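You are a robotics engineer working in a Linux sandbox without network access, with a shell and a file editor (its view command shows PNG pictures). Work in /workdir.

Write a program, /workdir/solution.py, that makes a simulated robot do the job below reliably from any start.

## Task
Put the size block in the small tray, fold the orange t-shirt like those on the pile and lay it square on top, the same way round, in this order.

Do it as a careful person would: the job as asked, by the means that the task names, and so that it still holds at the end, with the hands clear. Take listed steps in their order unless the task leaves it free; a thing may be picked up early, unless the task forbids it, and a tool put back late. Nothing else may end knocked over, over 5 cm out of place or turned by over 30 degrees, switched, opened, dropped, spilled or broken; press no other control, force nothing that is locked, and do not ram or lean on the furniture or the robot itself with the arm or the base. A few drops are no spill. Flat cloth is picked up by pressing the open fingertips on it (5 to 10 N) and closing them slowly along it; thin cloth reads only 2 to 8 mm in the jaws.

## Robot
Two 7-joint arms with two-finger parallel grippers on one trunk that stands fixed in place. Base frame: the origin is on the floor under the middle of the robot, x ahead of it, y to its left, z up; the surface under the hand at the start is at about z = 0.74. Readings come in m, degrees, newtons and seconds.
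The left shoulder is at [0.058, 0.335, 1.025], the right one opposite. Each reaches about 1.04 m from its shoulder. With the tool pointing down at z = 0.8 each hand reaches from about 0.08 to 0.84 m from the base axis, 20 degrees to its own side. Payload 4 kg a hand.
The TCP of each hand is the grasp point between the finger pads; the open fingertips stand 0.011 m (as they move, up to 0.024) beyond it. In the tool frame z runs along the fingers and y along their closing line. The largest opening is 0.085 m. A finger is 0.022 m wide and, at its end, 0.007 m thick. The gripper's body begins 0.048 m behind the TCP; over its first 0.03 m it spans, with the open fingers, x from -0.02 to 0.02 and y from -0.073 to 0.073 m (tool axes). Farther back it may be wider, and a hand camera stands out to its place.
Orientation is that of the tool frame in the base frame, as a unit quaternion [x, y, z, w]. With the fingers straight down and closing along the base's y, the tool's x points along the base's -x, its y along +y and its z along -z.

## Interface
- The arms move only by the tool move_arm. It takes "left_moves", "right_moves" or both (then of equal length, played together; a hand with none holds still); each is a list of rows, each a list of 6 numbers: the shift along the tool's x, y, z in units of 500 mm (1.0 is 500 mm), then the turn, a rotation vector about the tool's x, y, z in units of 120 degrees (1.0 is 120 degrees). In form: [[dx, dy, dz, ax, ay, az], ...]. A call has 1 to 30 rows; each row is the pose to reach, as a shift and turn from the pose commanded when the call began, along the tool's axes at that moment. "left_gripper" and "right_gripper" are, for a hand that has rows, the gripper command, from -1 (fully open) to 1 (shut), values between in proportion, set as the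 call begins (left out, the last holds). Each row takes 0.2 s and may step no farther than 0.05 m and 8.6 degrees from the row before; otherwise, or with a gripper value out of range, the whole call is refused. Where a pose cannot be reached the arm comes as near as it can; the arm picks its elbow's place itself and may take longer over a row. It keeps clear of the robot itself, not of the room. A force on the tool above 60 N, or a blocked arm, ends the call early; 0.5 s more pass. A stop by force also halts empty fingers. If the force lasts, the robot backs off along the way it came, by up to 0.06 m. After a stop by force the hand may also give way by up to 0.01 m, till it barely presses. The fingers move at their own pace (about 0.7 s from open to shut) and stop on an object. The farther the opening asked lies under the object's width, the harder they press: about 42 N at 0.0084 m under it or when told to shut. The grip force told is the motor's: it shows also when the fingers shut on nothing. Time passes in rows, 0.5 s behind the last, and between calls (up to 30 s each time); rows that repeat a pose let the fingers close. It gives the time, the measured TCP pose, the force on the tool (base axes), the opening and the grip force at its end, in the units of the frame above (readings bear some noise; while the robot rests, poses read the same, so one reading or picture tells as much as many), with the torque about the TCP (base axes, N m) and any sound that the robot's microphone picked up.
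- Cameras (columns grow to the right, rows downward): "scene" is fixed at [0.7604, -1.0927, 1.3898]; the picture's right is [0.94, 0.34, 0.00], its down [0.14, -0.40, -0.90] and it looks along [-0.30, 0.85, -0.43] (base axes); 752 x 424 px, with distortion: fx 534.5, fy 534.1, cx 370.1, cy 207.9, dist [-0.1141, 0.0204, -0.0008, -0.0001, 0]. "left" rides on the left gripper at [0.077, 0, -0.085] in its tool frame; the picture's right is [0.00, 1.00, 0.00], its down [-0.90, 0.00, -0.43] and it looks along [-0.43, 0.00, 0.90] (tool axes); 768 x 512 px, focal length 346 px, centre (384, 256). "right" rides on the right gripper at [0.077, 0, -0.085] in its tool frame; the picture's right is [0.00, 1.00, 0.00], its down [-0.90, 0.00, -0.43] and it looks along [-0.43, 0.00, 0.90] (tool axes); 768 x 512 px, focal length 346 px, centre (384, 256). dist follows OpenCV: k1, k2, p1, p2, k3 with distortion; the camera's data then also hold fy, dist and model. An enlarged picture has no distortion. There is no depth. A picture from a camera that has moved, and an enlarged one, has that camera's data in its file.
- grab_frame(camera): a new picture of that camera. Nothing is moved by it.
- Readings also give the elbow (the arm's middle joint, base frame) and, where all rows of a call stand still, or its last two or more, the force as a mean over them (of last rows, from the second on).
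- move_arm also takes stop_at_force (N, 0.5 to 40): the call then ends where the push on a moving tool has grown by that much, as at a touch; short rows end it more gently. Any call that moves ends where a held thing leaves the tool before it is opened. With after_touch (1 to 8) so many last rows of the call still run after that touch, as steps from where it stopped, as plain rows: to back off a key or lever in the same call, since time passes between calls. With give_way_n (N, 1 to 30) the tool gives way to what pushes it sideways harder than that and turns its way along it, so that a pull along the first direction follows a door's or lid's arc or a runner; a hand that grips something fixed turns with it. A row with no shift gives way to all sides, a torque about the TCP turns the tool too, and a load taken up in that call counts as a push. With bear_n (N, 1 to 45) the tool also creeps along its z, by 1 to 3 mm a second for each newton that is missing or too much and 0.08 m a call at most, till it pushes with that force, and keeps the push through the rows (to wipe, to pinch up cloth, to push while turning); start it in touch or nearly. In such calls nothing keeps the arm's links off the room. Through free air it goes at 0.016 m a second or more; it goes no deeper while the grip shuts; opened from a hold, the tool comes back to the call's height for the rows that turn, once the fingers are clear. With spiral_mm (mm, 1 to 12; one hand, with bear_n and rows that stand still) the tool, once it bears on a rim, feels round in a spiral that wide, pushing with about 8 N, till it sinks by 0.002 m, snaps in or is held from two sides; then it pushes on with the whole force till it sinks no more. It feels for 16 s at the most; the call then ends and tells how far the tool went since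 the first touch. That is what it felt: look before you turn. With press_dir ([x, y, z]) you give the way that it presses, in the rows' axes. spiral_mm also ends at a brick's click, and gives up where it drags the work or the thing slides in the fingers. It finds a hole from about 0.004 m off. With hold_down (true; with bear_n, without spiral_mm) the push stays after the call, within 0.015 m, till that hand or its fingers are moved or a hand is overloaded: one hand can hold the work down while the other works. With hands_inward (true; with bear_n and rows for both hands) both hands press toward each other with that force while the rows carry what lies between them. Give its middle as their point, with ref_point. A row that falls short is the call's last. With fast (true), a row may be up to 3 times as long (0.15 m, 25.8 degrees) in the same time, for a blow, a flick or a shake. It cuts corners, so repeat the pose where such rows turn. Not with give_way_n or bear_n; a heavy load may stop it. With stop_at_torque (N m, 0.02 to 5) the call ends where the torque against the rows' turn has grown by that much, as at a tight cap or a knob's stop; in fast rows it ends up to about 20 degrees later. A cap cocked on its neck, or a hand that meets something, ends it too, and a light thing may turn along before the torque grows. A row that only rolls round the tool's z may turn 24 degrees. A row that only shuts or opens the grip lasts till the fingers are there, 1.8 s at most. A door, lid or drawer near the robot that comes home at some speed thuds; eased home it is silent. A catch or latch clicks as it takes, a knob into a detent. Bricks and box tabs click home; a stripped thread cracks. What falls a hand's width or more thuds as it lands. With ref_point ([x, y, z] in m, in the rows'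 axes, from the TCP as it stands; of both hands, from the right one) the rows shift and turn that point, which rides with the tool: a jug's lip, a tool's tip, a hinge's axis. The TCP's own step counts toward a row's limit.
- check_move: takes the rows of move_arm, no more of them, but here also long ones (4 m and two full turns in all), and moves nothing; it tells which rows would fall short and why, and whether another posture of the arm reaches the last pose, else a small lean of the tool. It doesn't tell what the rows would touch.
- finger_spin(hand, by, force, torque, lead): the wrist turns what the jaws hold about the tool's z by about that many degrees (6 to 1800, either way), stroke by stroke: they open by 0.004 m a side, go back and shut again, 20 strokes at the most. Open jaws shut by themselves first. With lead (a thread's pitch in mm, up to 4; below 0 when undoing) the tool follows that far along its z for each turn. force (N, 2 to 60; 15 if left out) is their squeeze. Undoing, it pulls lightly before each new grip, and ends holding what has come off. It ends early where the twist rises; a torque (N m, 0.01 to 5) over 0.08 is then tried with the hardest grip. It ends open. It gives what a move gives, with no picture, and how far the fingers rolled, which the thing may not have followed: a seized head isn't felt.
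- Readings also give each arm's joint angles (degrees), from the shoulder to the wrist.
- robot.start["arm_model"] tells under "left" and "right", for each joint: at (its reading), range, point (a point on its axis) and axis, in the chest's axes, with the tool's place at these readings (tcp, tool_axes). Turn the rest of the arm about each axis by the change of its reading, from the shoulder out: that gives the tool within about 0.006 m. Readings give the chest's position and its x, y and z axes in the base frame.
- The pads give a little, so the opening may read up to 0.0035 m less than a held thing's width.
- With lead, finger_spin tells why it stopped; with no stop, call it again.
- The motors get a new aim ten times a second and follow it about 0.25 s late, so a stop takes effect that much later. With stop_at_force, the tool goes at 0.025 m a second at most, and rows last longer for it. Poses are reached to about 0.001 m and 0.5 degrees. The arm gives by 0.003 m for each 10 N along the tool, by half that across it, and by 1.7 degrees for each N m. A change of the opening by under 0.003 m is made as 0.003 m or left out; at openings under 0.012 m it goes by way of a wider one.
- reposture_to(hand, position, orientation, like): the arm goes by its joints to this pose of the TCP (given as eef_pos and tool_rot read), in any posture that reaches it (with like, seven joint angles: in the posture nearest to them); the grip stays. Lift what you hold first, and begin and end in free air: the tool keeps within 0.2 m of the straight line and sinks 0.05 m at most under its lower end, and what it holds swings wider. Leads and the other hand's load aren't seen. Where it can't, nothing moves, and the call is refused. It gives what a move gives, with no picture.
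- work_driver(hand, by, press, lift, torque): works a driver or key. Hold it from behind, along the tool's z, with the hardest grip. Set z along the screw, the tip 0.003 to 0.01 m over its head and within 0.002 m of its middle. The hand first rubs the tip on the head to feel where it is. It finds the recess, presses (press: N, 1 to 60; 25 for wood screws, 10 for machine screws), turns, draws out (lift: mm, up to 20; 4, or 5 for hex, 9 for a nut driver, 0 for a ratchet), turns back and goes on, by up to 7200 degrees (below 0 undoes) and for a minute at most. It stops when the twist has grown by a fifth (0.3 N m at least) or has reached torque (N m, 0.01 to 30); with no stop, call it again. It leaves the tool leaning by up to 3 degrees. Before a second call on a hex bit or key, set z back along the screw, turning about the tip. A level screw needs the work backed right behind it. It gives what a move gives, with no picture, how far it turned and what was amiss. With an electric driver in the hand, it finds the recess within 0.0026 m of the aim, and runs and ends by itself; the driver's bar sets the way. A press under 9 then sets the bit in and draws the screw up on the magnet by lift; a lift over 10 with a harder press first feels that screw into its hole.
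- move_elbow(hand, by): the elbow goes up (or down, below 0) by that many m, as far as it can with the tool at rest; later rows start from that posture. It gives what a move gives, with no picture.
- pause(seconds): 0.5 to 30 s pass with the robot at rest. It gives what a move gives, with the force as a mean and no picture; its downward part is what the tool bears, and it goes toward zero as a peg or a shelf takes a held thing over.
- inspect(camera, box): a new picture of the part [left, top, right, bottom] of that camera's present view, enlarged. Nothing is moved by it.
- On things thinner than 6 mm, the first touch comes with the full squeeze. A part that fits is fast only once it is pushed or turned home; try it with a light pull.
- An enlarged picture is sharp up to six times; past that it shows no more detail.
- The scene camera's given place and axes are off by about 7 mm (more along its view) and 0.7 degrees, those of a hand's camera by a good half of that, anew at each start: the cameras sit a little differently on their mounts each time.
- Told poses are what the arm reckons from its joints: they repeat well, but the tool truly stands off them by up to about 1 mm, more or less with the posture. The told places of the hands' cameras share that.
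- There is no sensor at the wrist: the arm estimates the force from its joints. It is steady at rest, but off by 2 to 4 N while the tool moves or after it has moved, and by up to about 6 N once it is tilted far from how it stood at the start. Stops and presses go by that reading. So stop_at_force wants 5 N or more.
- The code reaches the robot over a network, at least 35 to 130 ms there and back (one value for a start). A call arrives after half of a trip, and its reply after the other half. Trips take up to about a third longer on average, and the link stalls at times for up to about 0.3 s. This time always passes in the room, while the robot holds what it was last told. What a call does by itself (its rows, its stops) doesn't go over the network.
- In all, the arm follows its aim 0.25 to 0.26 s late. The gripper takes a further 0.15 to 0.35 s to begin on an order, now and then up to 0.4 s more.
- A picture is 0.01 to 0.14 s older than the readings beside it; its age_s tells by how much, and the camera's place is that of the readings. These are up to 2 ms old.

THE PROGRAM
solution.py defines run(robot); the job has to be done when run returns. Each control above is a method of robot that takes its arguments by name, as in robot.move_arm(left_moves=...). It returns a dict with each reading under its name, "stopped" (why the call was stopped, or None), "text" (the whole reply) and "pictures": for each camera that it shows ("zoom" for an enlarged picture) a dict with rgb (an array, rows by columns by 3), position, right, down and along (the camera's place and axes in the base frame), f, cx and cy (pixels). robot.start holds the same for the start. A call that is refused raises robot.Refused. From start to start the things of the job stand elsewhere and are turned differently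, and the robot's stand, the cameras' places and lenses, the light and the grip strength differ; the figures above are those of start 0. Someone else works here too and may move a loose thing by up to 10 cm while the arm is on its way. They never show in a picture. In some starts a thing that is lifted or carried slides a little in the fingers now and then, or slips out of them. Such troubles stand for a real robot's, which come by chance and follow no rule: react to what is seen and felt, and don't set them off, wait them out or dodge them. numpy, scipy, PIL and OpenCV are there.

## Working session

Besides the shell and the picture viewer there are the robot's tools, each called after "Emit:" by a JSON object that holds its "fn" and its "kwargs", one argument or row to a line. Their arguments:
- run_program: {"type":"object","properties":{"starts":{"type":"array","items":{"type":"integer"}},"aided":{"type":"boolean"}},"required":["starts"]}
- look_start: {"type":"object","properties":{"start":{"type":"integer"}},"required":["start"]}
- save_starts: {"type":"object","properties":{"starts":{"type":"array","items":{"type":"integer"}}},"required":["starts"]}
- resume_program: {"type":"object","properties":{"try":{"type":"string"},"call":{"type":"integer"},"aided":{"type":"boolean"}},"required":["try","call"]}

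Start 0 reads:
clock: 0.0
left_eef_pos: [0.4273, 0.17, 1.1077]
left_tool_rot: [0.0, 1.0, -0.001, 0.001]
left_force: [0.0, 0.0, 0.0]
left_moment: [0.0, 0.0, 0.0]
left_width: 0.0851
left_gripper_force: 0.1
left_joint angles: [-16.9, 20.2, -58.5, 80.3, 17.1, 88.8, 139.6]
left_elbow: [0.191, 0.3791, 1.422]
right_eef_pos: [0.4916, -0.2312, 1.0111]
right_tool_rot: [-0.001, 1.0, 0.0, 0.0]
right_force: [0.0, 0.0, 0.0]
right_moment: [0.0, 0.0, 0.0]
right_width: 0.0851
right_gripper_force: 0.1
right_joint angles: [-19.4, 27.8, -49.8, 87.2, 21.6, 75.1, 147.4]
right_elbow: [0.239, -0.401, 1.399]
chest position: [0.0, -0.0, 1.0249]
chest axes: [[1.0, 0.0004, 0.0], [-0.0004, 1.0, 0.0], [0.0, 0.0, 1.0]]
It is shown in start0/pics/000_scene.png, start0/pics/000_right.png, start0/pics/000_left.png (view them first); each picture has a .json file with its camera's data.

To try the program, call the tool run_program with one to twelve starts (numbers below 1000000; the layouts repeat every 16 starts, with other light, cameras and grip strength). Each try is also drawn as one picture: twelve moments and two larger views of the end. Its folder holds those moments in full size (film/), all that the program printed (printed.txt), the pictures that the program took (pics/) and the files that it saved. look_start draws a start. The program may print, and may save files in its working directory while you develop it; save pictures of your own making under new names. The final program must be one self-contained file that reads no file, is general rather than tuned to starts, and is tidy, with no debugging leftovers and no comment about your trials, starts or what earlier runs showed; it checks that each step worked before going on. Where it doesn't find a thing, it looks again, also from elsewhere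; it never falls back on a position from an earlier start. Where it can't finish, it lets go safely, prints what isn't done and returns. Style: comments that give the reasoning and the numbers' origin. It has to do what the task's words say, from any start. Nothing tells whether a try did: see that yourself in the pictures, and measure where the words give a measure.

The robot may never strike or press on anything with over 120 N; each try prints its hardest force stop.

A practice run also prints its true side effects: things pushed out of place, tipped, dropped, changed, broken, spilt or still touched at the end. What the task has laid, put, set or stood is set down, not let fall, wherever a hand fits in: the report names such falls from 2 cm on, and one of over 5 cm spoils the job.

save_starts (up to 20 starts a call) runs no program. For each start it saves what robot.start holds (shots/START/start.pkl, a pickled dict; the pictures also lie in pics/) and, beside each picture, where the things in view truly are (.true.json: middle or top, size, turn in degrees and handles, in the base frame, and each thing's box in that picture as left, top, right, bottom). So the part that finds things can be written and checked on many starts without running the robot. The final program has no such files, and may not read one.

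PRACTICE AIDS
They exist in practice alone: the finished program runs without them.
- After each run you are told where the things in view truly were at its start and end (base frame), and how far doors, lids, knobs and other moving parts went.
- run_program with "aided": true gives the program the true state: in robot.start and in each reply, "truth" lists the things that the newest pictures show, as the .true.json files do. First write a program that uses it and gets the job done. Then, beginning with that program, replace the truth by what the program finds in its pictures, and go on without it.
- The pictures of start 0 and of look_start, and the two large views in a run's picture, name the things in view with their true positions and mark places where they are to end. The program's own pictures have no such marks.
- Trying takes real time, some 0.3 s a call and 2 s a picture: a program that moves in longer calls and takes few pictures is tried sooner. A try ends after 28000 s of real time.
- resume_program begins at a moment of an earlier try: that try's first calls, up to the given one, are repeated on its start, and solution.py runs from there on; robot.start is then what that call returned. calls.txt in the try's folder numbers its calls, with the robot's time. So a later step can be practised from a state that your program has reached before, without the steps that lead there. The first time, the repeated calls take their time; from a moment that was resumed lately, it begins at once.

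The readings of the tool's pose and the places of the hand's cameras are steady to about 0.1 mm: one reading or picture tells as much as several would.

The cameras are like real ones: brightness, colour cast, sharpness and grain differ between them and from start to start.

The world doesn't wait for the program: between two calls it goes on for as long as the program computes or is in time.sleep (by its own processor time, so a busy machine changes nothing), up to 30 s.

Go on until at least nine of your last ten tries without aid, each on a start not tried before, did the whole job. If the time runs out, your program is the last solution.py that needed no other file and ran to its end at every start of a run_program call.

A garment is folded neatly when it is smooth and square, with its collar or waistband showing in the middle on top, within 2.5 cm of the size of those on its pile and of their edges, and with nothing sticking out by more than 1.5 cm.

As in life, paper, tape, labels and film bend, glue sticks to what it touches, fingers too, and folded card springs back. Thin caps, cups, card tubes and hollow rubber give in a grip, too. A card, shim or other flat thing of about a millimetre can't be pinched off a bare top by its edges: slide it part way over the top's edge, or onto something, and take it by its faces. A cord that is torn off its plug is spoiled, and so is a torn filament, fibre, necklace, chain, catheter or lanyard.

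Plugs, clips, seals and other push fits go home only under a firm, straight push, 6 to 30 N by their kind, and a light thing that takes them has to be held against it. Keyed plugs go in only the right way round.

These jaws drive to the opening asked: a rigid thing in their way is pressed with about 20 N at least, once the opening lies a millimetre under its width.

```bash
cd /workdir; ls -laR . | head -60; cat start0/pics/*.json | head -150; nproc; free -g; python3 -c "import cv2, scipy, numpy; print(cv2.__version__, scipy.__version__, numpy.__version__)"
```

```text
.:
total 16
drwxr-xr-x  4 agent agent 4096 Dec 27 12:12 .
drwxr-xr-x 22 root  root  4096 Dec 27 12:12 ..
drwxr-xr-x  2 agent agent 4096 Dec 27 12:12 pics
drwxr-xr-x  3 agent agent 4096 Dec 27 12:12 start0

./pics:
total 8
drwxr-xr-x 2 agent agent 4096 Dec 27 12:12 .
drwxr-xr-x 4 agent agent 4096 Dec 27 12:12 ..

./start0:
total 12
drwxr-xr-x 3 agent agent 4096 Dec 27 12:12 .
drwxr-xr-x 4 agent agent 4096 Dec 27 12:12 ..
drwxr-xr-x 2 agent agent 4096 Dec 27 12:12 pics

./start0/pics:
total 1492
drwxr-xr-x 2 agent agent   4096 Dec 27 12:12 .
drwxr-xr-x 3 agent agent   4096 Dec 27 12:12 ..
-rw-r--r-- 1 agent agent    197 Jan  1  1970 000_left.json
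-rw-r--r-- 1 agent agent 585646 Jan  1  1970 000_left.png
-rw-r--r-- 1 agent agent    195 Jan  1  1970 000_right.json
-rw-r--r-- 1 agent agent 467856 Jan  1  1970 000_right.png
-rw-r--r-- 1 agent agent    278 Jan  1  1970 000_scene.json
-rw-r--r-- 1 agent agent 449879 Jan  1  1970 000_scene.png
{"position": [0.3509, 0.1699, 1.1906], "right": [-0.0009, 1.0, -0.0008], "down": [0.9024, 0.0011, 0.4308], "along": [0.4308, -0.0003, -0.9024], "f": 346.3, "cx": 384.0, "cy": 256.0, "age_s": 0.021}{"position": [0.415, -0.2316, 1.0956], "right": [-0.0016, 1.0, 0.0008], "down": [0.9028, 0.0011, 0.4302], "along": [0.4302, 0.0014, -0.9028], "f": 346.3, "cx": 384.0, "cy": 256.0, "age_s": 0.031}{"position": [0.7604, -1.0927, 1.3898], "right": [0.9421, 0.3352, 0.0], "down": [0.1432, -0.4026, -0.9041], "along": [-0.3031, 0.8518, -0.4273], "f": 534.5, "cx": 370.1, "cy": 207.9, "fy": 534.1, "dist": [-0.1141, 0.0204, -0.0008, -0.0001, 0], "model": "radial", "age_s": 0.022}2
               total        used        free      shared  buff/cache   available
Mem:               3           0           3           0           0           3
Swap:              0           0           0
4.12.0 1.16.1 2.3.5
```

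View /workdir/start0/pics/000_scene.png

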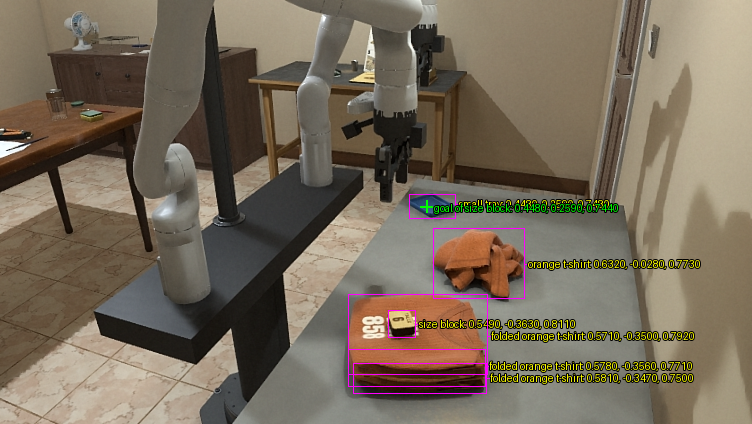

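View /workdir/start0/pics/000_right.png

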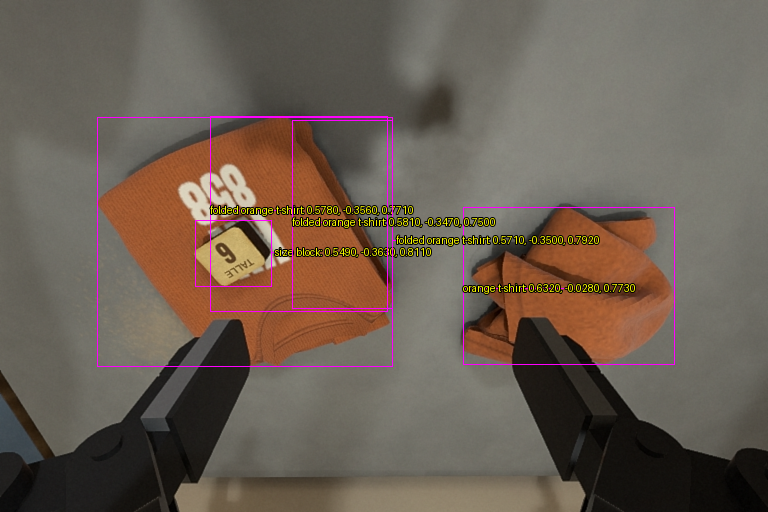

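View /workdir/start0/pics/000_left.png

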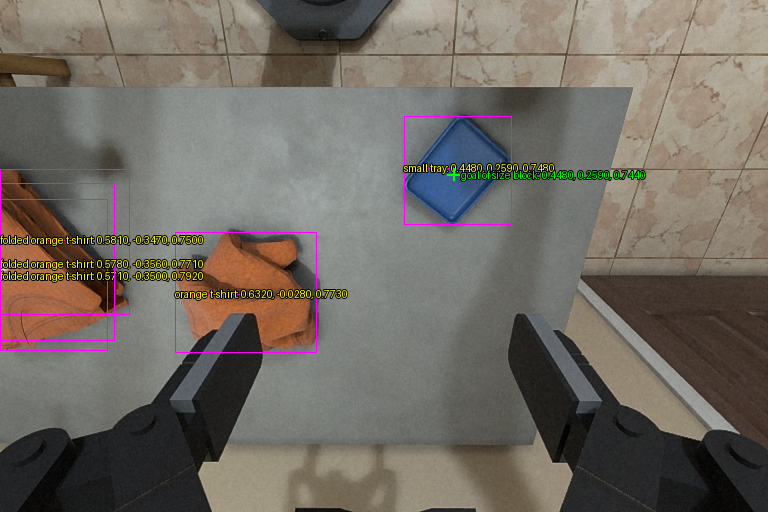

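Emit:
{"fn": "save_starts", "kwargs": {
  "starts": [0,1,2,3,4,5,6,7,8,9,10,11,12,13,14,15]
}}

```text
shots/0: start.pkl, pics/000_scene.true.json, pics/000_right.true.json, pics/000_left.true.json
shots/1: start.pkl, pics/000_scene.true.json, pics/000_right.true.json, pics/000_left.true.json
shots/2: start.pkl, pics/000_scene.true.json, pics/000_right.true.json, pics/000_left.true.json
shots/3: start.pkl, pics/000_scene.true.json, pics/000_right.true.json, pics/000_left.true.json
shots/4: start.pkl, pics/000_scene.true.json, pics/000_right.true.json, pics/000_left.true.json
shots/5: start.pkl, pics/000_scene.true.json, pics/000_right.true.json, pics/000_left.true.json
shots/6: start.pkl, pics/000_scene.true.json, pics/000_right.true.json, pics/000_left.true.json
shots/7: start.pkl, pics/000_scene.true.json, pics/000_right.true.json, pics/000_left.true.json
shots/8: start.pkl, pics/000_scene.true.json, pics/000_right.true.json, pics/000_left.true.json
shots/9: start.pkl, pics/000_scene.true.json, pics/000_right.true.json, pics/000_left.true.json
shots/10: start.pkl, pics/000_scene.true.json, pics/000_right.true.json, pics/000_left.true.json
shots/11: start.pkl, pics/000_scene.true.json, pics/000_right.true.json, pics/000_left.true.json
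shots/12: start.pkl, pics/000_scene.true.json, pics/000_right.true.json, pics/000_left.true.json
shots/13: start.pkl, pics/000_scene.true.json, pics/000_right.true.json, pics/000_left.true.json
shots/14: start.pkl, pics/000_scene.true.json, pics/000_right.true.json, pics/000_left.true.json
shots/15: start.pkl, pics/000_scene.true.json, pics/000_right.true.json, pics/000_left.true.json
```

Emit:
{"fn": "look_start", "kwargs": {
  "start": 1
}}

```text
clock: 0.0
left_eef_pos: [0.4944, 0.2259, 1.0184]
left_tool_rot: [0.0, 1.0, 0.0, 0.0]
left_force: [0.0, 0.0, 0.0]
left_moment: [0.0, 0.0, 0.0]
left_width: 0.085
left_gripper_force: 0.0
left_joint angles: [-18.8, 28.2, -50.5, 85.4, 22.0, 76.7, 146.6]
left_elbow: [0.2421, 0.4002, 1.3979]
right_eef_pos: [0.5123, -0.1807, 1.0218]
right_tool_rot: [0.0, 1.0, 0.001, 0.0]
right_force: [0.0, 0.0, 0.0]
right_moment: [0.0, 0.0, 0.0]
right_width: 0.085
right_gripper_force: 0.0
right_joint angles: [-9.2, 30.9, -45.9, 79.1, 22.0, 79.1, 143.3]
right_elbow: [0.268, -0.371, 1.388]
chest position: [-0.0001, -0.0, 1.0248]
chest axes: [[1.0, 0.0, 0.0], [0.0, 1.0, 0.0], [0.0, 0.0, 1.0]]
pictures: runs/002_start1/pics/000_scene.png, runs/002_start1/pics/000_right.png, runs/002_start1/pics/000_left.png
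```

```bash
cd /workdir; ls shots/0 shots/0/pics; cat shots/0/pics/000_scene.true.json; echo; python3 -c "
import pickle
d=pickle.load(open('shots/0/start.pkl','rb'))
for k,v in d.items():
    if k=='pictures':
        for c,p in v.items(): print(c,{a:(b if a!='rgb' else b.shape) for a,b in p.items()})
    else: print(k,repr(v))
"; pip list 2>/dev/null; which gcc g++ cc clang
```

```text
shots/0:
pics
start.pkl

shots/0/pics:
000_left.json
000_left.png
000_left.true.json
000_right.json
000_right.png
000_right.true.json
000_scene.json
000_scene.png
000_scene.true.json
{"time_s": 0.0, "things": [{"name": "size block", "centre": [0.549, -0.363, 0.811], "size": [0.05, 0.04, 0.018], "yaw": -60.0, "tilt": 0, "foot_top_z": [0.802, 0.82], "box": [388, 310, 415, 337]}, {"name": "tee dish", "top": [0.448, 0.259, 0.744], "size": [0.104, 0.084], "yaw": -38.0}, {"name": "orange t-shirt", "centre": [0.632, -0.028, 0.773], "corners": [[0.571, -0.11, 0.776], [0.711, -0.133, 0.752], [0.729, 0.049, 0.742], [0.542, 0.044, 0.749]], "top_z": 0.831, "own_corners": [[0.619, -0.078, 0.775], [0.604, -0.059, 0.741], [0.629, 0.012, 0.741], [0.687, -0.135, 0.751]], "lies_open": 0.17, "neck": [0.695, -0.018, 0.742], "box": [433, 228, 524, 298]}, {"name": "folded orange t-shirt", "centre": [0.571, -0.35, 0.792], "size": [0.215, 0.244, 0.021], "yaw": -68.0, "tilt": 0, "foot_top_z": [0.781, 0.802], "box": [348, 294, 487, 374]}, {"name": "folded orange t-shirt", "centre": [0.578, -0.356, 0.771], "size": [0.215, 0.244, 0.021], "yaw": -67.0, "tilt": 0, "foot_top_z": [0.759, 0.783], "box": [348, 349, 485, 386]}, {"name": "folded orange t-shirt", "centre": [0.581, -0.347, 0.75], "size": [0.215, 0.244, 0.021], "yaw": -70.0, "tilt": 0, "foot_top_z": [0.738, 0.762], "box": [353, 363, 486, 393]}, {"name": "small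 tray", "centre": [0.448, 0.259, 0.748], "size": [0.11, 0.09, 0.016], "yaw": -38.0, "tilt": 0, "foot_top_z": [0.74, 0.756], "box": [409, 194, 455, 218]}]}
stopped None
text 'clock: 0.0\nleft_eef_pos: [0.4273, 0.17, 1.1077]\nleft_tool_rot: [0.0, 1.0, -0.001, 0.001]\nleft_force: [0.0, 0.0, 0.0]\nleft_moment: [0.0, 0.0, 0.0]\nleft_width: 0.0851\nleft_gripper_force: 0.1\nleft_joint angles: [-16.9, 20.2, -58.5, 80.3, 17.1, 88.8, 139.6]\nleft_elbow: [0.191, 0.3791, 1.422]\nright_eef_pos: [0.4916, -0.2312, 1.0111]\nright_tool_rot: [-0.001, 1.0, 0.0, 0.0]\nright_force: [0.0, 0.0, 0.0]\nright_moment: [0.0, 0.0, 0.0]\nright_width: 0.0851\nright_gripper_force: 0.1\nright_joint angles: [-19.4, 27.8, -49.8, 87.2, 21.6, 75.1, 147.4]\nright_elbow: [0.239, -0.401, 1.399]\nchest position: [0.0, -0.0, 1.0249]\nchest axes: [[1.0, 0.0004, 0.0], [-0.0004, 1.0, 0.0], [0.0, 0.0, 1.0]]'
clock 0.0
left_eef_pos [0.4273, 0.17, 1.1077]
left_tool_rot [0.0, 1.0, -0.001, 0.001]
left_force [0.0, 0.0, 0.0]
left_moment [0.0, 0.0, 0.0]
left_width 0.0851
left_gripper_force 0.1
left_joint angles [-16.9, 20.2, -58.5, 80.3, 17.1, 88.8, 139.6]
left_elbow [0.191, 0.3791, 1.422]
right_eef_pos [0.4916, -0.2312, 1.0111]
right_tool_rot [-0.001, 1.0, 0.0, 0.0]
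right_force [0.0, 0.0, 0.0]
right_moment [0.0, 0.0, 0.0]
right_width 0.0851
right_gripper_force 0.1
right_joint angles [-19.4, 27.8, -49.8, 87.2, 21.6, 75.1, 147.4]
right_elbow [0.239, -0.401, 1.399]
chest position [0.0, -0.0, 1.0249]
chest axes [[1.0, 0.0004, 0.0], [-0.0004, 1.0, 0.0], [0.0, 0.0, 1.0]]
scene {'position': array([ 0.7604, -1.0927,  1.3898]), 'right': array([0.9421, 0.3352, 0.    ]), 'down': array([ 0.1432, -0.4026, -0.9041]), 'along': array([-0.3031,  0.8518, -0.4273]), 'f': 534.5, 'cx': 370.1, 'cy': 207.9, 'fy': 534.1, 'dist': array([-1.141e-01,  2.040e-02, -8.000e-04, -1.000e-04,  0.000e+00]), 'model': 'radial', 'age_s': 0.022, 'rgb': (424, 752, 3)}
right {'position': array([ 0.415 , -0.2316,  1.0956]), 'right': array([-1.6e-03,  1.0e+00,  8.0e-04]), 'down': array([0.9028, 0.0011, 0.4302]), 'along': array([ 0.4302,  0.0014, -0.9028]), 'f': 346.3, 'cx': 384.0, 'cy': 256.0, 'age_s': 0.031, 'rgb': (512, 768, 3)}
left {'position': array([0.3509, 0.1699, 1.1906]), 'right': array([-9.e-04,  1.e+00, -8.e-04]), 'down': array([0.9024, 0.0011, 0.4308]), 'along': array([ 4.308e-01, -3.000e-04, -9.024e-01]), 'f': 346.3, 'cx': 384.0, 'cy': 256.0, 'age_s': 0.021, 'rgb': (512, 768, 3)}
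arm_model {'left': {'at': [-16.86, 20.19, -58.51, 80.32, 17.12, 88.77, 139.62], 'range': [[-175.0, 175.0], [-126.0, 126.0], [-175.0, 175.0], [2.0, 145.0], [-175.0, 175.0], [-117.0, 117.0], [-175.0, 175.0]], 'point': [[0.06, 0.33, -0.1284], [0.0584, 0.3351, 0.0], [0.1261, 0.3623, 0.1975], [0.1916, 0.3787, 0.3968], [0.3465, 0.239, 0.3945], [0.4271, 0.1703, 0.3924], [0.4271, 0.17, 0.225]], 'axis': [[0.0, 0.0, -1.0], [-0.29, 0.957, 0.0], [0.3302, 0.1001, 0.9386], [0.6145, 0.732, -0.2943], [0.7618, -0.6476, -0.0199], [0.6477, 0.7619, 0.0], [0.0012, -0.001, -1.0]], 'slides': [False, False, False, False, False, False, False], 'tcp': [0.4273, 0.1699, 0.0829], 'tool_axes': [[-1.0, -0.0003, -0.0012], [-0.0003, 1.0, -0.001], [0.0012, -0.001, -1.0]]}, 'right': {'at': [-19.43, 27.83, -49.77, 87.15, 21.64, 75.08, 147.37], 'range': [[-175.0, 175.0], [-126.0, 126.0], [-175.0, 175.0], [2.0, 145.0], [-175.0, 175.0], [-117.0, 117.0], [-175.0, 175.0]], 'point': [[0.06, -0.33, -0.1284], [0.0582, -0.3351, 0.0], [0.1487, -0.3738, 0.1861], [0.2386, -0.4011, 0.3744], [0.4055, -0.2871, 0.3231], [0.4916, -0.2317, 0.2958], [0.4915, -0.2315, 0.1284]], 'axis': [[0.0, 0.0, 1.0], [0.3327, 0.943, 0.0], [-0.4402, 0.1553, -0.8844], [-0.4219, 0.8337, 0.3564], [-0.8135, -0.5216, 0.2571], [-0.5398, 0.8418, 0.0], [-0.0003, -0.0002, 1.0]], 'slides': [False, False, False, False, False, False, False], 'tcp': [0.4916, -0.2315, -0.0137], 'tool_axes': [[-1.0, -0.0006, -0.0003], [-0.0006, 1.0, 0.0002], [0.0003, 0.0002, -1.0]]}}which: no gcc in (/usr/local/sbin:/usr/local/bin:/usr/sbin:/usr/bin:/sbin:/bin)
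which: no g++ in (/usr/local/sbin:/usr/local/bin:/usr/sbin:/usr/bin:/sbin:/bin)
which: no cc in (/usr/local/sbin:/usr/local/bin:/usr/sbin:/usr/bin:/sbin:/bin)
which: no clang in (/usr/local/sbin:/usr/local/bin:/usr/sbin:/usr/bin:/sbin:/bin)
```

```bash
cd /workdir; mkdir -p v; cat > mont.py <<'E'
import sys,cv2,numpy as np
def mont(files,out,cols,w=None,labels=None):
    ims=[]
    for i,f in enumerate(files):
        im=cv2.imread(f) if isinstance(f,str) else f.copy()
        if w: im=cv2.resize(im,(w,int(im.shape[0]*w/im.shape[1])),interpolation=cv2.INTER_AREA)
        lab=labels[i] if labels else (f[-28:] if isinstance(f,str) else str(i))
        cv2.putText(im,lab,(4,14),0,0.45,(0,0,0),3);cv2.putText(im,lab,(4,14),0,0.45,(0,255,255),1)
        ims.append(im)
    H=max(i.shape[0] for i in ims);W=max(i.shape[1] for i in ims)
    rows=(len(ims)+cols-1)//cols
    M=np.zeros((rows*H,cols*W,3),np.uint8)
    for i,im in enumerate(ims):
        M[i//cols*H:i//cols*H+im.shape[0],i%cols*W:i%cols*W+im.shape[1]]=im
    cv2.imwrite(out,M)
if __name__=='__main__':
    mont(sys.argv[4:],sys.argv[1],int(sys.argv[2]),int(sys.argv[3]))
E
python3 mont.py v/scenes.jpg 4 500 $(for i in $(seq 0 15); do echo shots/$i/pics/000_scene.png; done)
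python3 mont.py v/rights.jpg 4 500 $(for i in $(seq 0 15); do echo shots/$i/pics/000_right.png; done)
python3 mont.py v/lefts.jpg 4 500 $(for i in $(seq 0 15); do echo shots/$i/pics/000_left.png; done)
```

```text
(no output)
```

View /workdir/v/scenes.jpg

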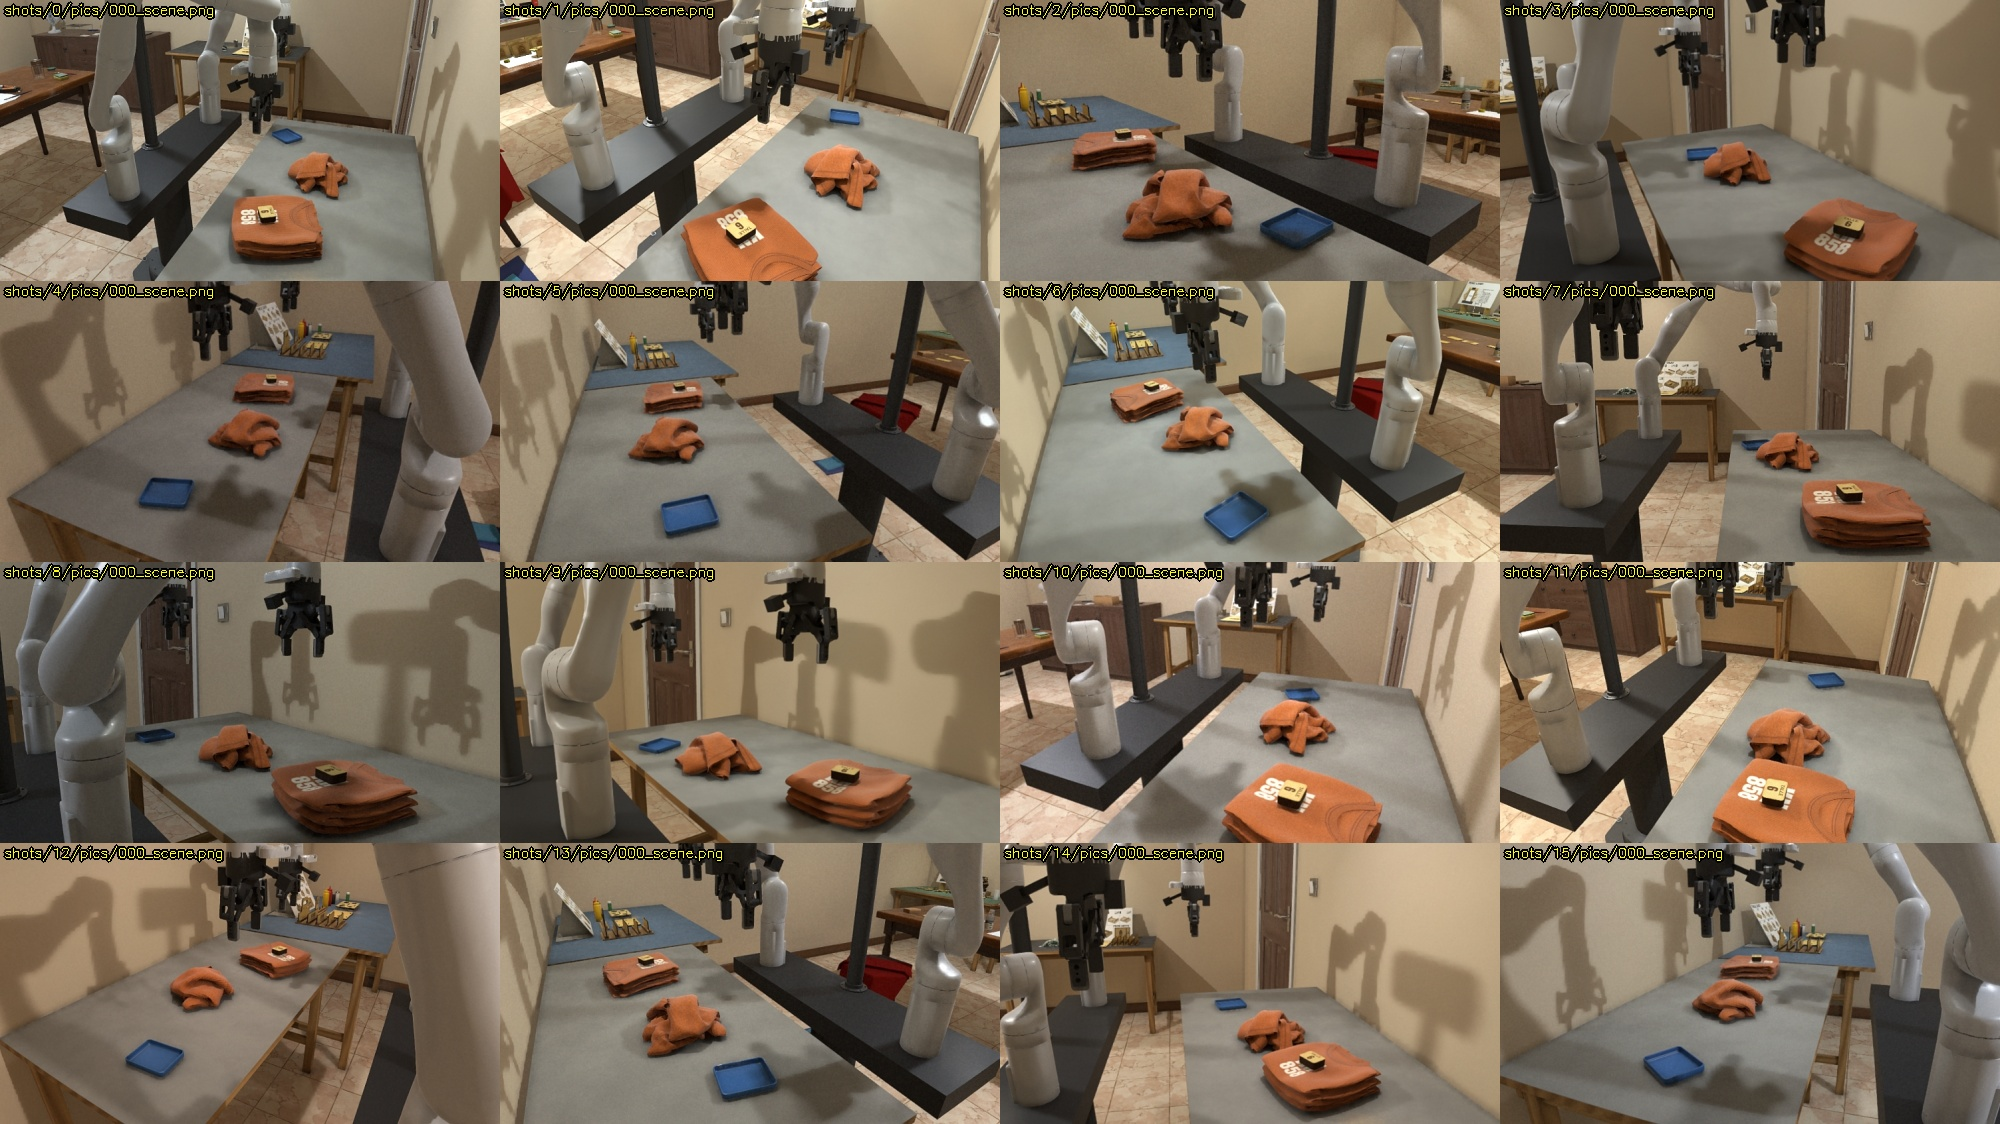

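View /workdir/v/rights.jpg

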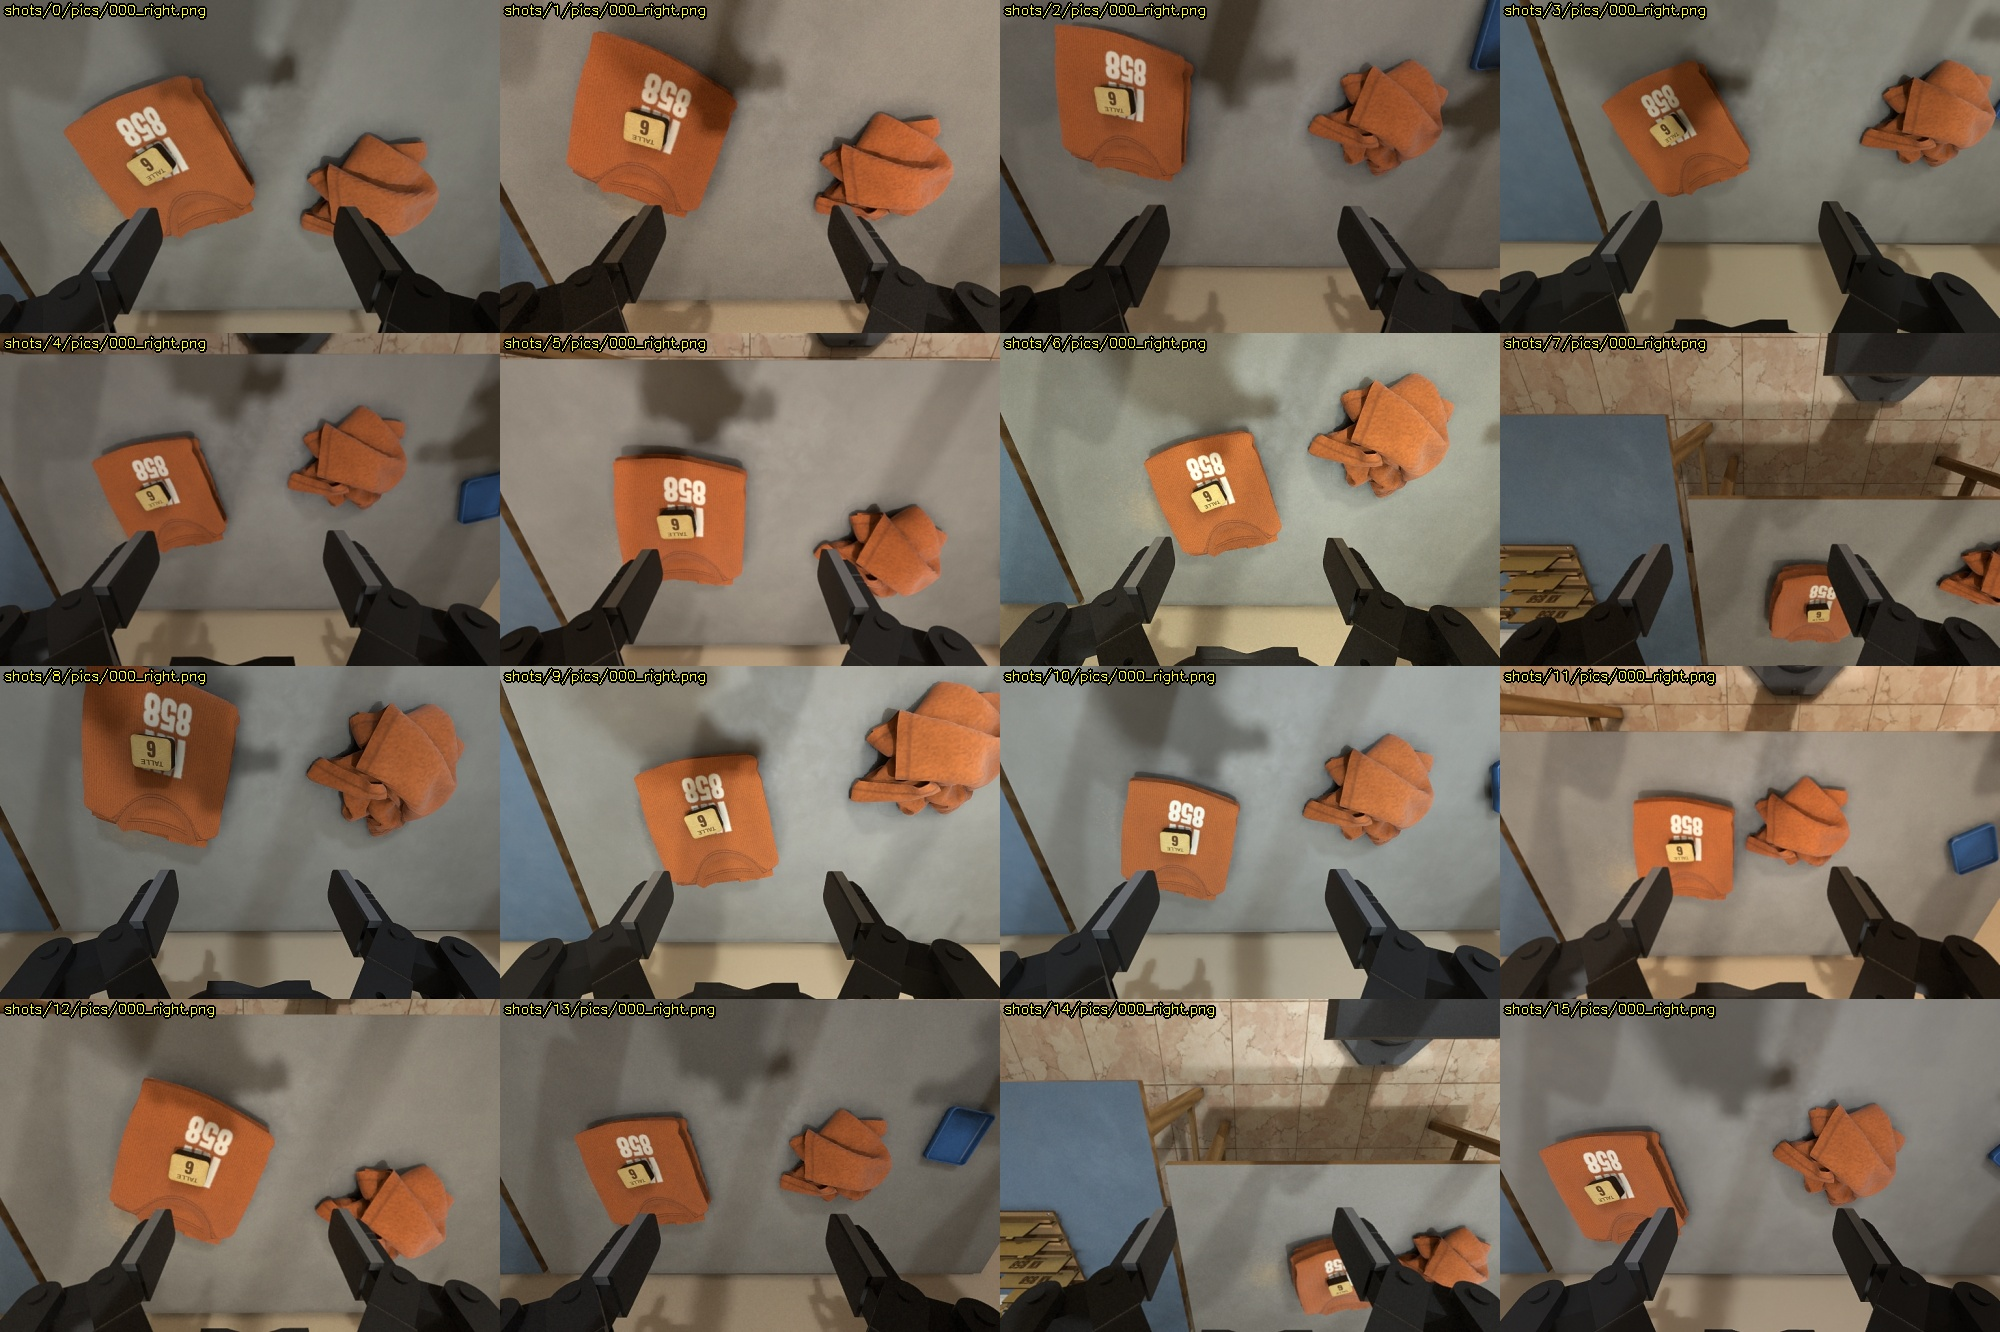

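View /workdir/v/lefts.jpg

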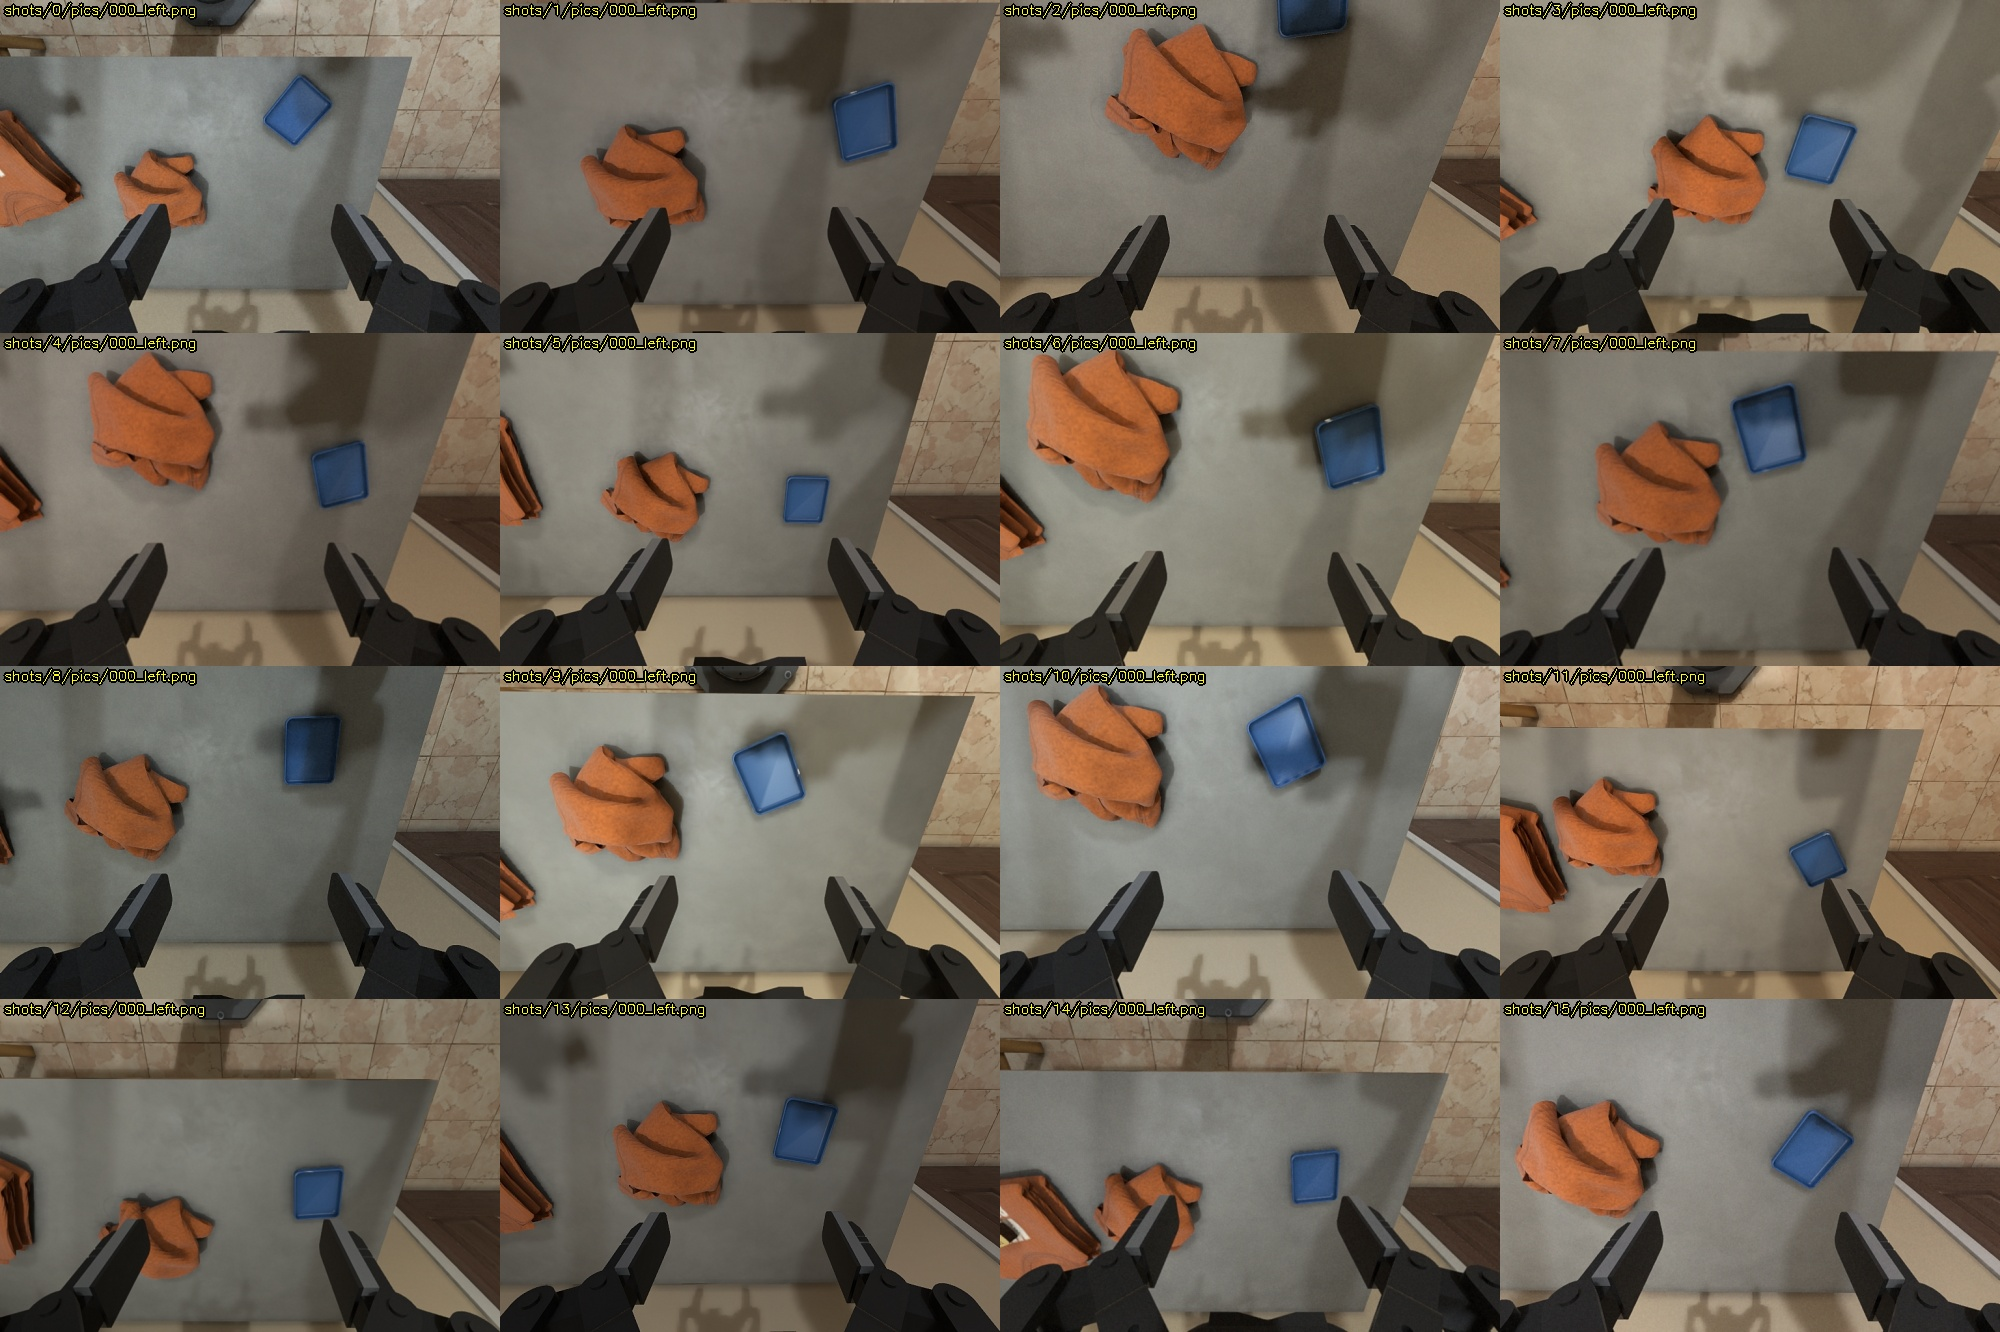

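```bash
cd /workdir; cat > base.py <<'E'
import time
import numpy as np
import cv2
from scipy.spatial.transform import Rotation as Rot

DOWN = np.diag([-1.0, 1.0, -1.0])
def down(yaw=0.0, lean=0.0, roll=0.0):
    """yaw about base z; lean>0 tips the fingers forward (+x at yaw 0)"""
    return Rot.from_euler('z', yaw, degrees=True).as_matrix() @ Rot.from_euler('y', -lean, degrees=True).as_matrix() @ Rot.from_euler('x', roll, degrees=True).as_matrix() @ DOWN
def opening(w): return float(np.clip(1 - 2 * w / 0.085, -1, 1))

class Arms:
    def __init__(s, robot):
        s.r = robot; s.last = robot.start; s.t0=time.time()
    def pos(s, h): return np.array(s.last[h + '_eef_pos'], float)
    def rot(s, h): return Rot.from_quat(s.last[h + '_tool_rot']).as_matrix()
    def width(s,h): return s.last[h+'_width']
    def take(s, rep):
        s.last = rep; return rep
    def go(s, left=None, right=None, step=0.045, turn=8.0, grip=None, hold=0, **kw):
        paths = {h: p for h, p in (('left', left), ('right', right)) if p is not None}
        n = len(next(iter(paths.values())))
        cur = {h: (s.pos(h), s.rot(h)) for h in paths}
        poses = {h: [] for h in paths}
        for i in range(n):
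            tgt = {}
            k = 1
            for h in paths:
                p, R = paths[h][i]
                p = cur[h][0] if p is None else np.array(p, float)
                R = cur[h][1] if R is None else R
                rv = Rot.from_matrix(cur[h][1].T @ R).as_rotvec()
                tgt[h] = (p, R, rv)
                k = max(k, int(np.ceil(np.linalg.norm(p - cur[h][0]) / step)), int(np.ceil(np.degrees(np.linalg.norm(rv)) / turn)))
            for h in paths:
                p, R, rv = tgt[h]
                for j in range(1, k + 1):
                    poses[h].append((cur[h][0] + (p - cur[h][0]) * j / k, cur[h][1] @ Rot.from_rotvec(rv * j / k).as_matrix()))
                cur[h] = (p, R)
        for h in paths: poses[h] += [poses[h][-1]] * hold
        N = len(next(iter(poses.values())))
        for a in range(0, N, 30):
            args = dict(kw)
            for h in paths:
                p0, R0 = s.pos(h), s.rot(h)
                args[h + '_moves'] = [list(map(float, np.r_[R0.T @ (p - p0) / 0.5, np.degrees(Rot.from_matrix(R0.T @ R).as_rotvec()) / 120])) for p, R in poses[h][a:a + 30]]
                if grip and h in grip and a == 0: args[h + '_gripper'] = grip[h]
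            s.take(s.r.move_arm(**args))
            if s.last['stopped']: break
        return s.last
    def one(s, h, *path, grip=None, **kw):
        return s.go(**{h: list(path)}, grip=None if grip is None else {h: grip}, **kw)
    def grip(s, h, g, rows=1, **kw):
        return s.take(s.r.move_arm(**{h + '_moves': [[0.0] * 6] * rows, h + '_gripper': g}, **kw))
    def say(s, tag):
        l = s.last
        print(tag, 'clock', l['clock'], 'wall %.0f' % (time.time() - s.t0), 'stop', l['stopped'], *[(h[0], l[h + '_eef_pos'], l[h + '_force'], l[h + '_width']) for h in ('left', 'right')], flush=True)
E
cat base.py > solution.py; cat >> solution.py <<'E'
def run(robot):
    A = Arms(robot)
    T = {t['name']: t for t in robot.start['truth']} if isinstance(robot.start['truth'], list) else robot.start['truth']
    print(T)
    c = np.array(T['orange t-shirt']['centre'])
    A.go(left=[((c[0], c[1]+0.01, 0.93), down(0))], right=[((0.45,-0.45,1.1),None)]); A.say('above')
    print(A.last['text']); print(A.last.keys(), A.last['pictures'].keys())
    A.one('left', ((c[0], c[1], 0.79), down(0)), grip=opening(0.05)); A.say('down')
    A.grip('left', 1.0); A.say('shut'); print(A.last['text'])
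    A.one('left', ((0.55, 0.0, 1.3), down(0))); A.say('up')
    for cam in ('scene','right','left'):
        rep = robot.grab_frame(camera=cam); print(rep['text'], rep.get('truth')); A.say('pic')
E
```

```text
(no output)
```

Emit:
{"fn": "run_program", "kwargs": {
  "starts": [0],
  "aided": true
}}

```text
start 0: the program ran to its end; ended at 11 s after 7 calls; force stops 0; side effects: tee is still touched; picture: runs/003_start0/film.png
truly, at the start (base frame, m): size block middle [0.549, -0.363, 0.811], turned -60.0 degrees; tee dish top [0.448, 0.259, 0.744], turned -38.0 degrees; orange t-shirt middle [0.632, -0.028, 0.773], its own corners (two of the hem, then the upper outer ends) [[0.619, -0.078, 0.775], [0.604, -0.059, 0.741], [0.629, 0.012, 0.741], [0.687, -0.135, 0.751]], the middle of its top edge [0.695, -0.018, 0.742], 17% lying open; folded orange t-shirt middle [0.571, -0.35, 0.792], turned -68.0 degrees; folded orange t-shirt middle [0.578, -0.356, 0.771], turned -67.0 degrees; folded orange t-shirt middle [0.581, -0.347, 0.75], turned -70.0 degrees; small tray middle [0.448, 0.259, 0.748], turned -38.0 degrees
truly, at the end (base frame, m): size block middle [0.549, -0.363, 0.811], turned -60.0 degrees; tee dish top [0.448, 0.259, 0.744], turned -38.0 degrees; orange t-shirt middle [0.59, -0.01, 0.943], its own corners (two of the hem, then the upper outer ends) [[0.572, -0.025, 1.026], [0.56, -0.07, 0.845], [0.616, 0.012, 0.741], [0.642, -0.052, 0.958]], the middle of its top edge [0.646, -0.029, 0.872], 10% lying open; folded orange t-shirt middle [0.571, -0.35, 0.792], turned -68.0 degrees; folded orange t-shirt middle [0.578, -0.356, 0.771], turned -67.0 degrees; folded orange t-shirt middle [0.581, -0.347, 0.75],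 turned -70.0 degrees
'l', [0.5825, -0.0104, 1.0978], [-1.0, -0.1, 0.0], 0.0083) ('r', [0.4501, -0.4494, 1.0992], [1.3, 0.2, 0.0], 0.0851)
taken [{'name': 'size block', 'centre': [0.549, -0.363, 0.811], 'size': [0.05, 0.04, 0.018], 'yaw': -60.0, 'tilt': 0, 'foot_top_z': [0.802, 0.82]}, {'name': 'tee dish', 'top': [0.448, 0.259, 0.744], 'size': [0.104, 0.084], 'yaw': -38.0}, {'name': 'orange t-shirt', 'centre': [0.59, -0.01, 0.943], 'corners': [[0.49, 0.02, 0.825], [0.521, -0.068, 0.982], [0.684, -0.023, 0.77], [0.646, 0.028, 0.783]], 'top_z': 1.1, 'own_corners': [[0.572, -0.026, 1.026], [0.559, -0.071, 0.846], [0.616, 0.012, 0.741], [0.642, -0.053, 0.958]], 'lies_open': 0.1, 'neck': [0.646, -0.029, 0.872]}, {'name': 'folded orange t-shirt', 'centre': [0.571, -0.35, 0.792], 'size': [0.215, 0.244, 0.021], 'yaw': -68.0, 'tilt': 0, 'foot_top_z': [0.781, 0.802]}, {'name': 'folded orange t-shirt', 'centre': [0.578, -0.356, 0.771], 'size': [0.215, 0.244, 0.021], 'yaw': -67.0, 'tilt': 0, 'foot_top_z': [0.759, 0.783]}, {'name': 'folded orange t-shirt', 'centre': [0.581, -0.347, 0.75], 'size': [0.215, 0.244, 0.021], 'yaw': -70.0, 'tilt': 0, 'foot_top_z': [0.738, 0.762]}]
pic clock 10.7 wall 85 stop None ('l', [0.5825, -0.0104, 1.0978], [-1.0, -0.1, 0.0], 0.0083) ('r', [0.4501, -0.4494, 1.0992], [1.3, 0.2, 0.0], 0.0851)
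taken [{'name': 'size block', 'centre': [0.549, -0.363, 0.811], 'size': [0.05, 0.04, 0.018], 'yaw': -60.0, 'tilt': 0, 'foot_top_z': [0.802, 0.82]}, {'name': 'tee dish', 'top': [0.448, 0.259, 0.744], 'size': [0.104, 0.084], 'yaw': -38.0}, {'name': 'orange t-shirt', 'centre': [0.59, -0.01, 0.943], 'corners': [[0.49, 0.02, 0.825], [0.521, -0.068, 0.982], [0.684, -0.023, 0.77], [0.646, 0.028, 0.783]], 'top_z': 1.1, 'own_corners': [[0.572, -0.025, 1.026], [0.559, -0.07, 0.845], [0.616, 0.012, 0.741], [0.642, -0.052, 0.958]], 'lies_open': 0.1, 'neck': [0.646, -0.029, 0.872]}, {'name': 'folded orange t-shirt', 'centre': [0.571, -0.35, 0.792], 'size': [0.215, 0.244, 0.021], 'yaw': -68.0, 'tilt': 0, 'foot_top_z': [0.781, 0.802]}, {'name': 'folded orange t-shirt', 'centre': [0.578, -0.356, 0.771], 'size': [0.215, 0.244, 0.021], 'yaw': -67.0, 'tilt': 0, 'foot_top_z': [0.759, 0.783]}, {'name': 'folded orange t-shirt', 'centre': [0.581, -0.347, 0.75], 'size': [0.215, 0.244, 0.021], 'yaw': -70.0, 'tilt': 0, 'foot_top_z': [0.738, 0.762]}]
pic clock 10.7 wall 87 stop None ('l', [0.5825, -0.0104, 1.0978], [-1.0, -0.1, 0.0], 0.0083) ('r', [0.4501, -0.4494, 1.0992], [1.3, 0.2, 0.0], 0.0851)
```

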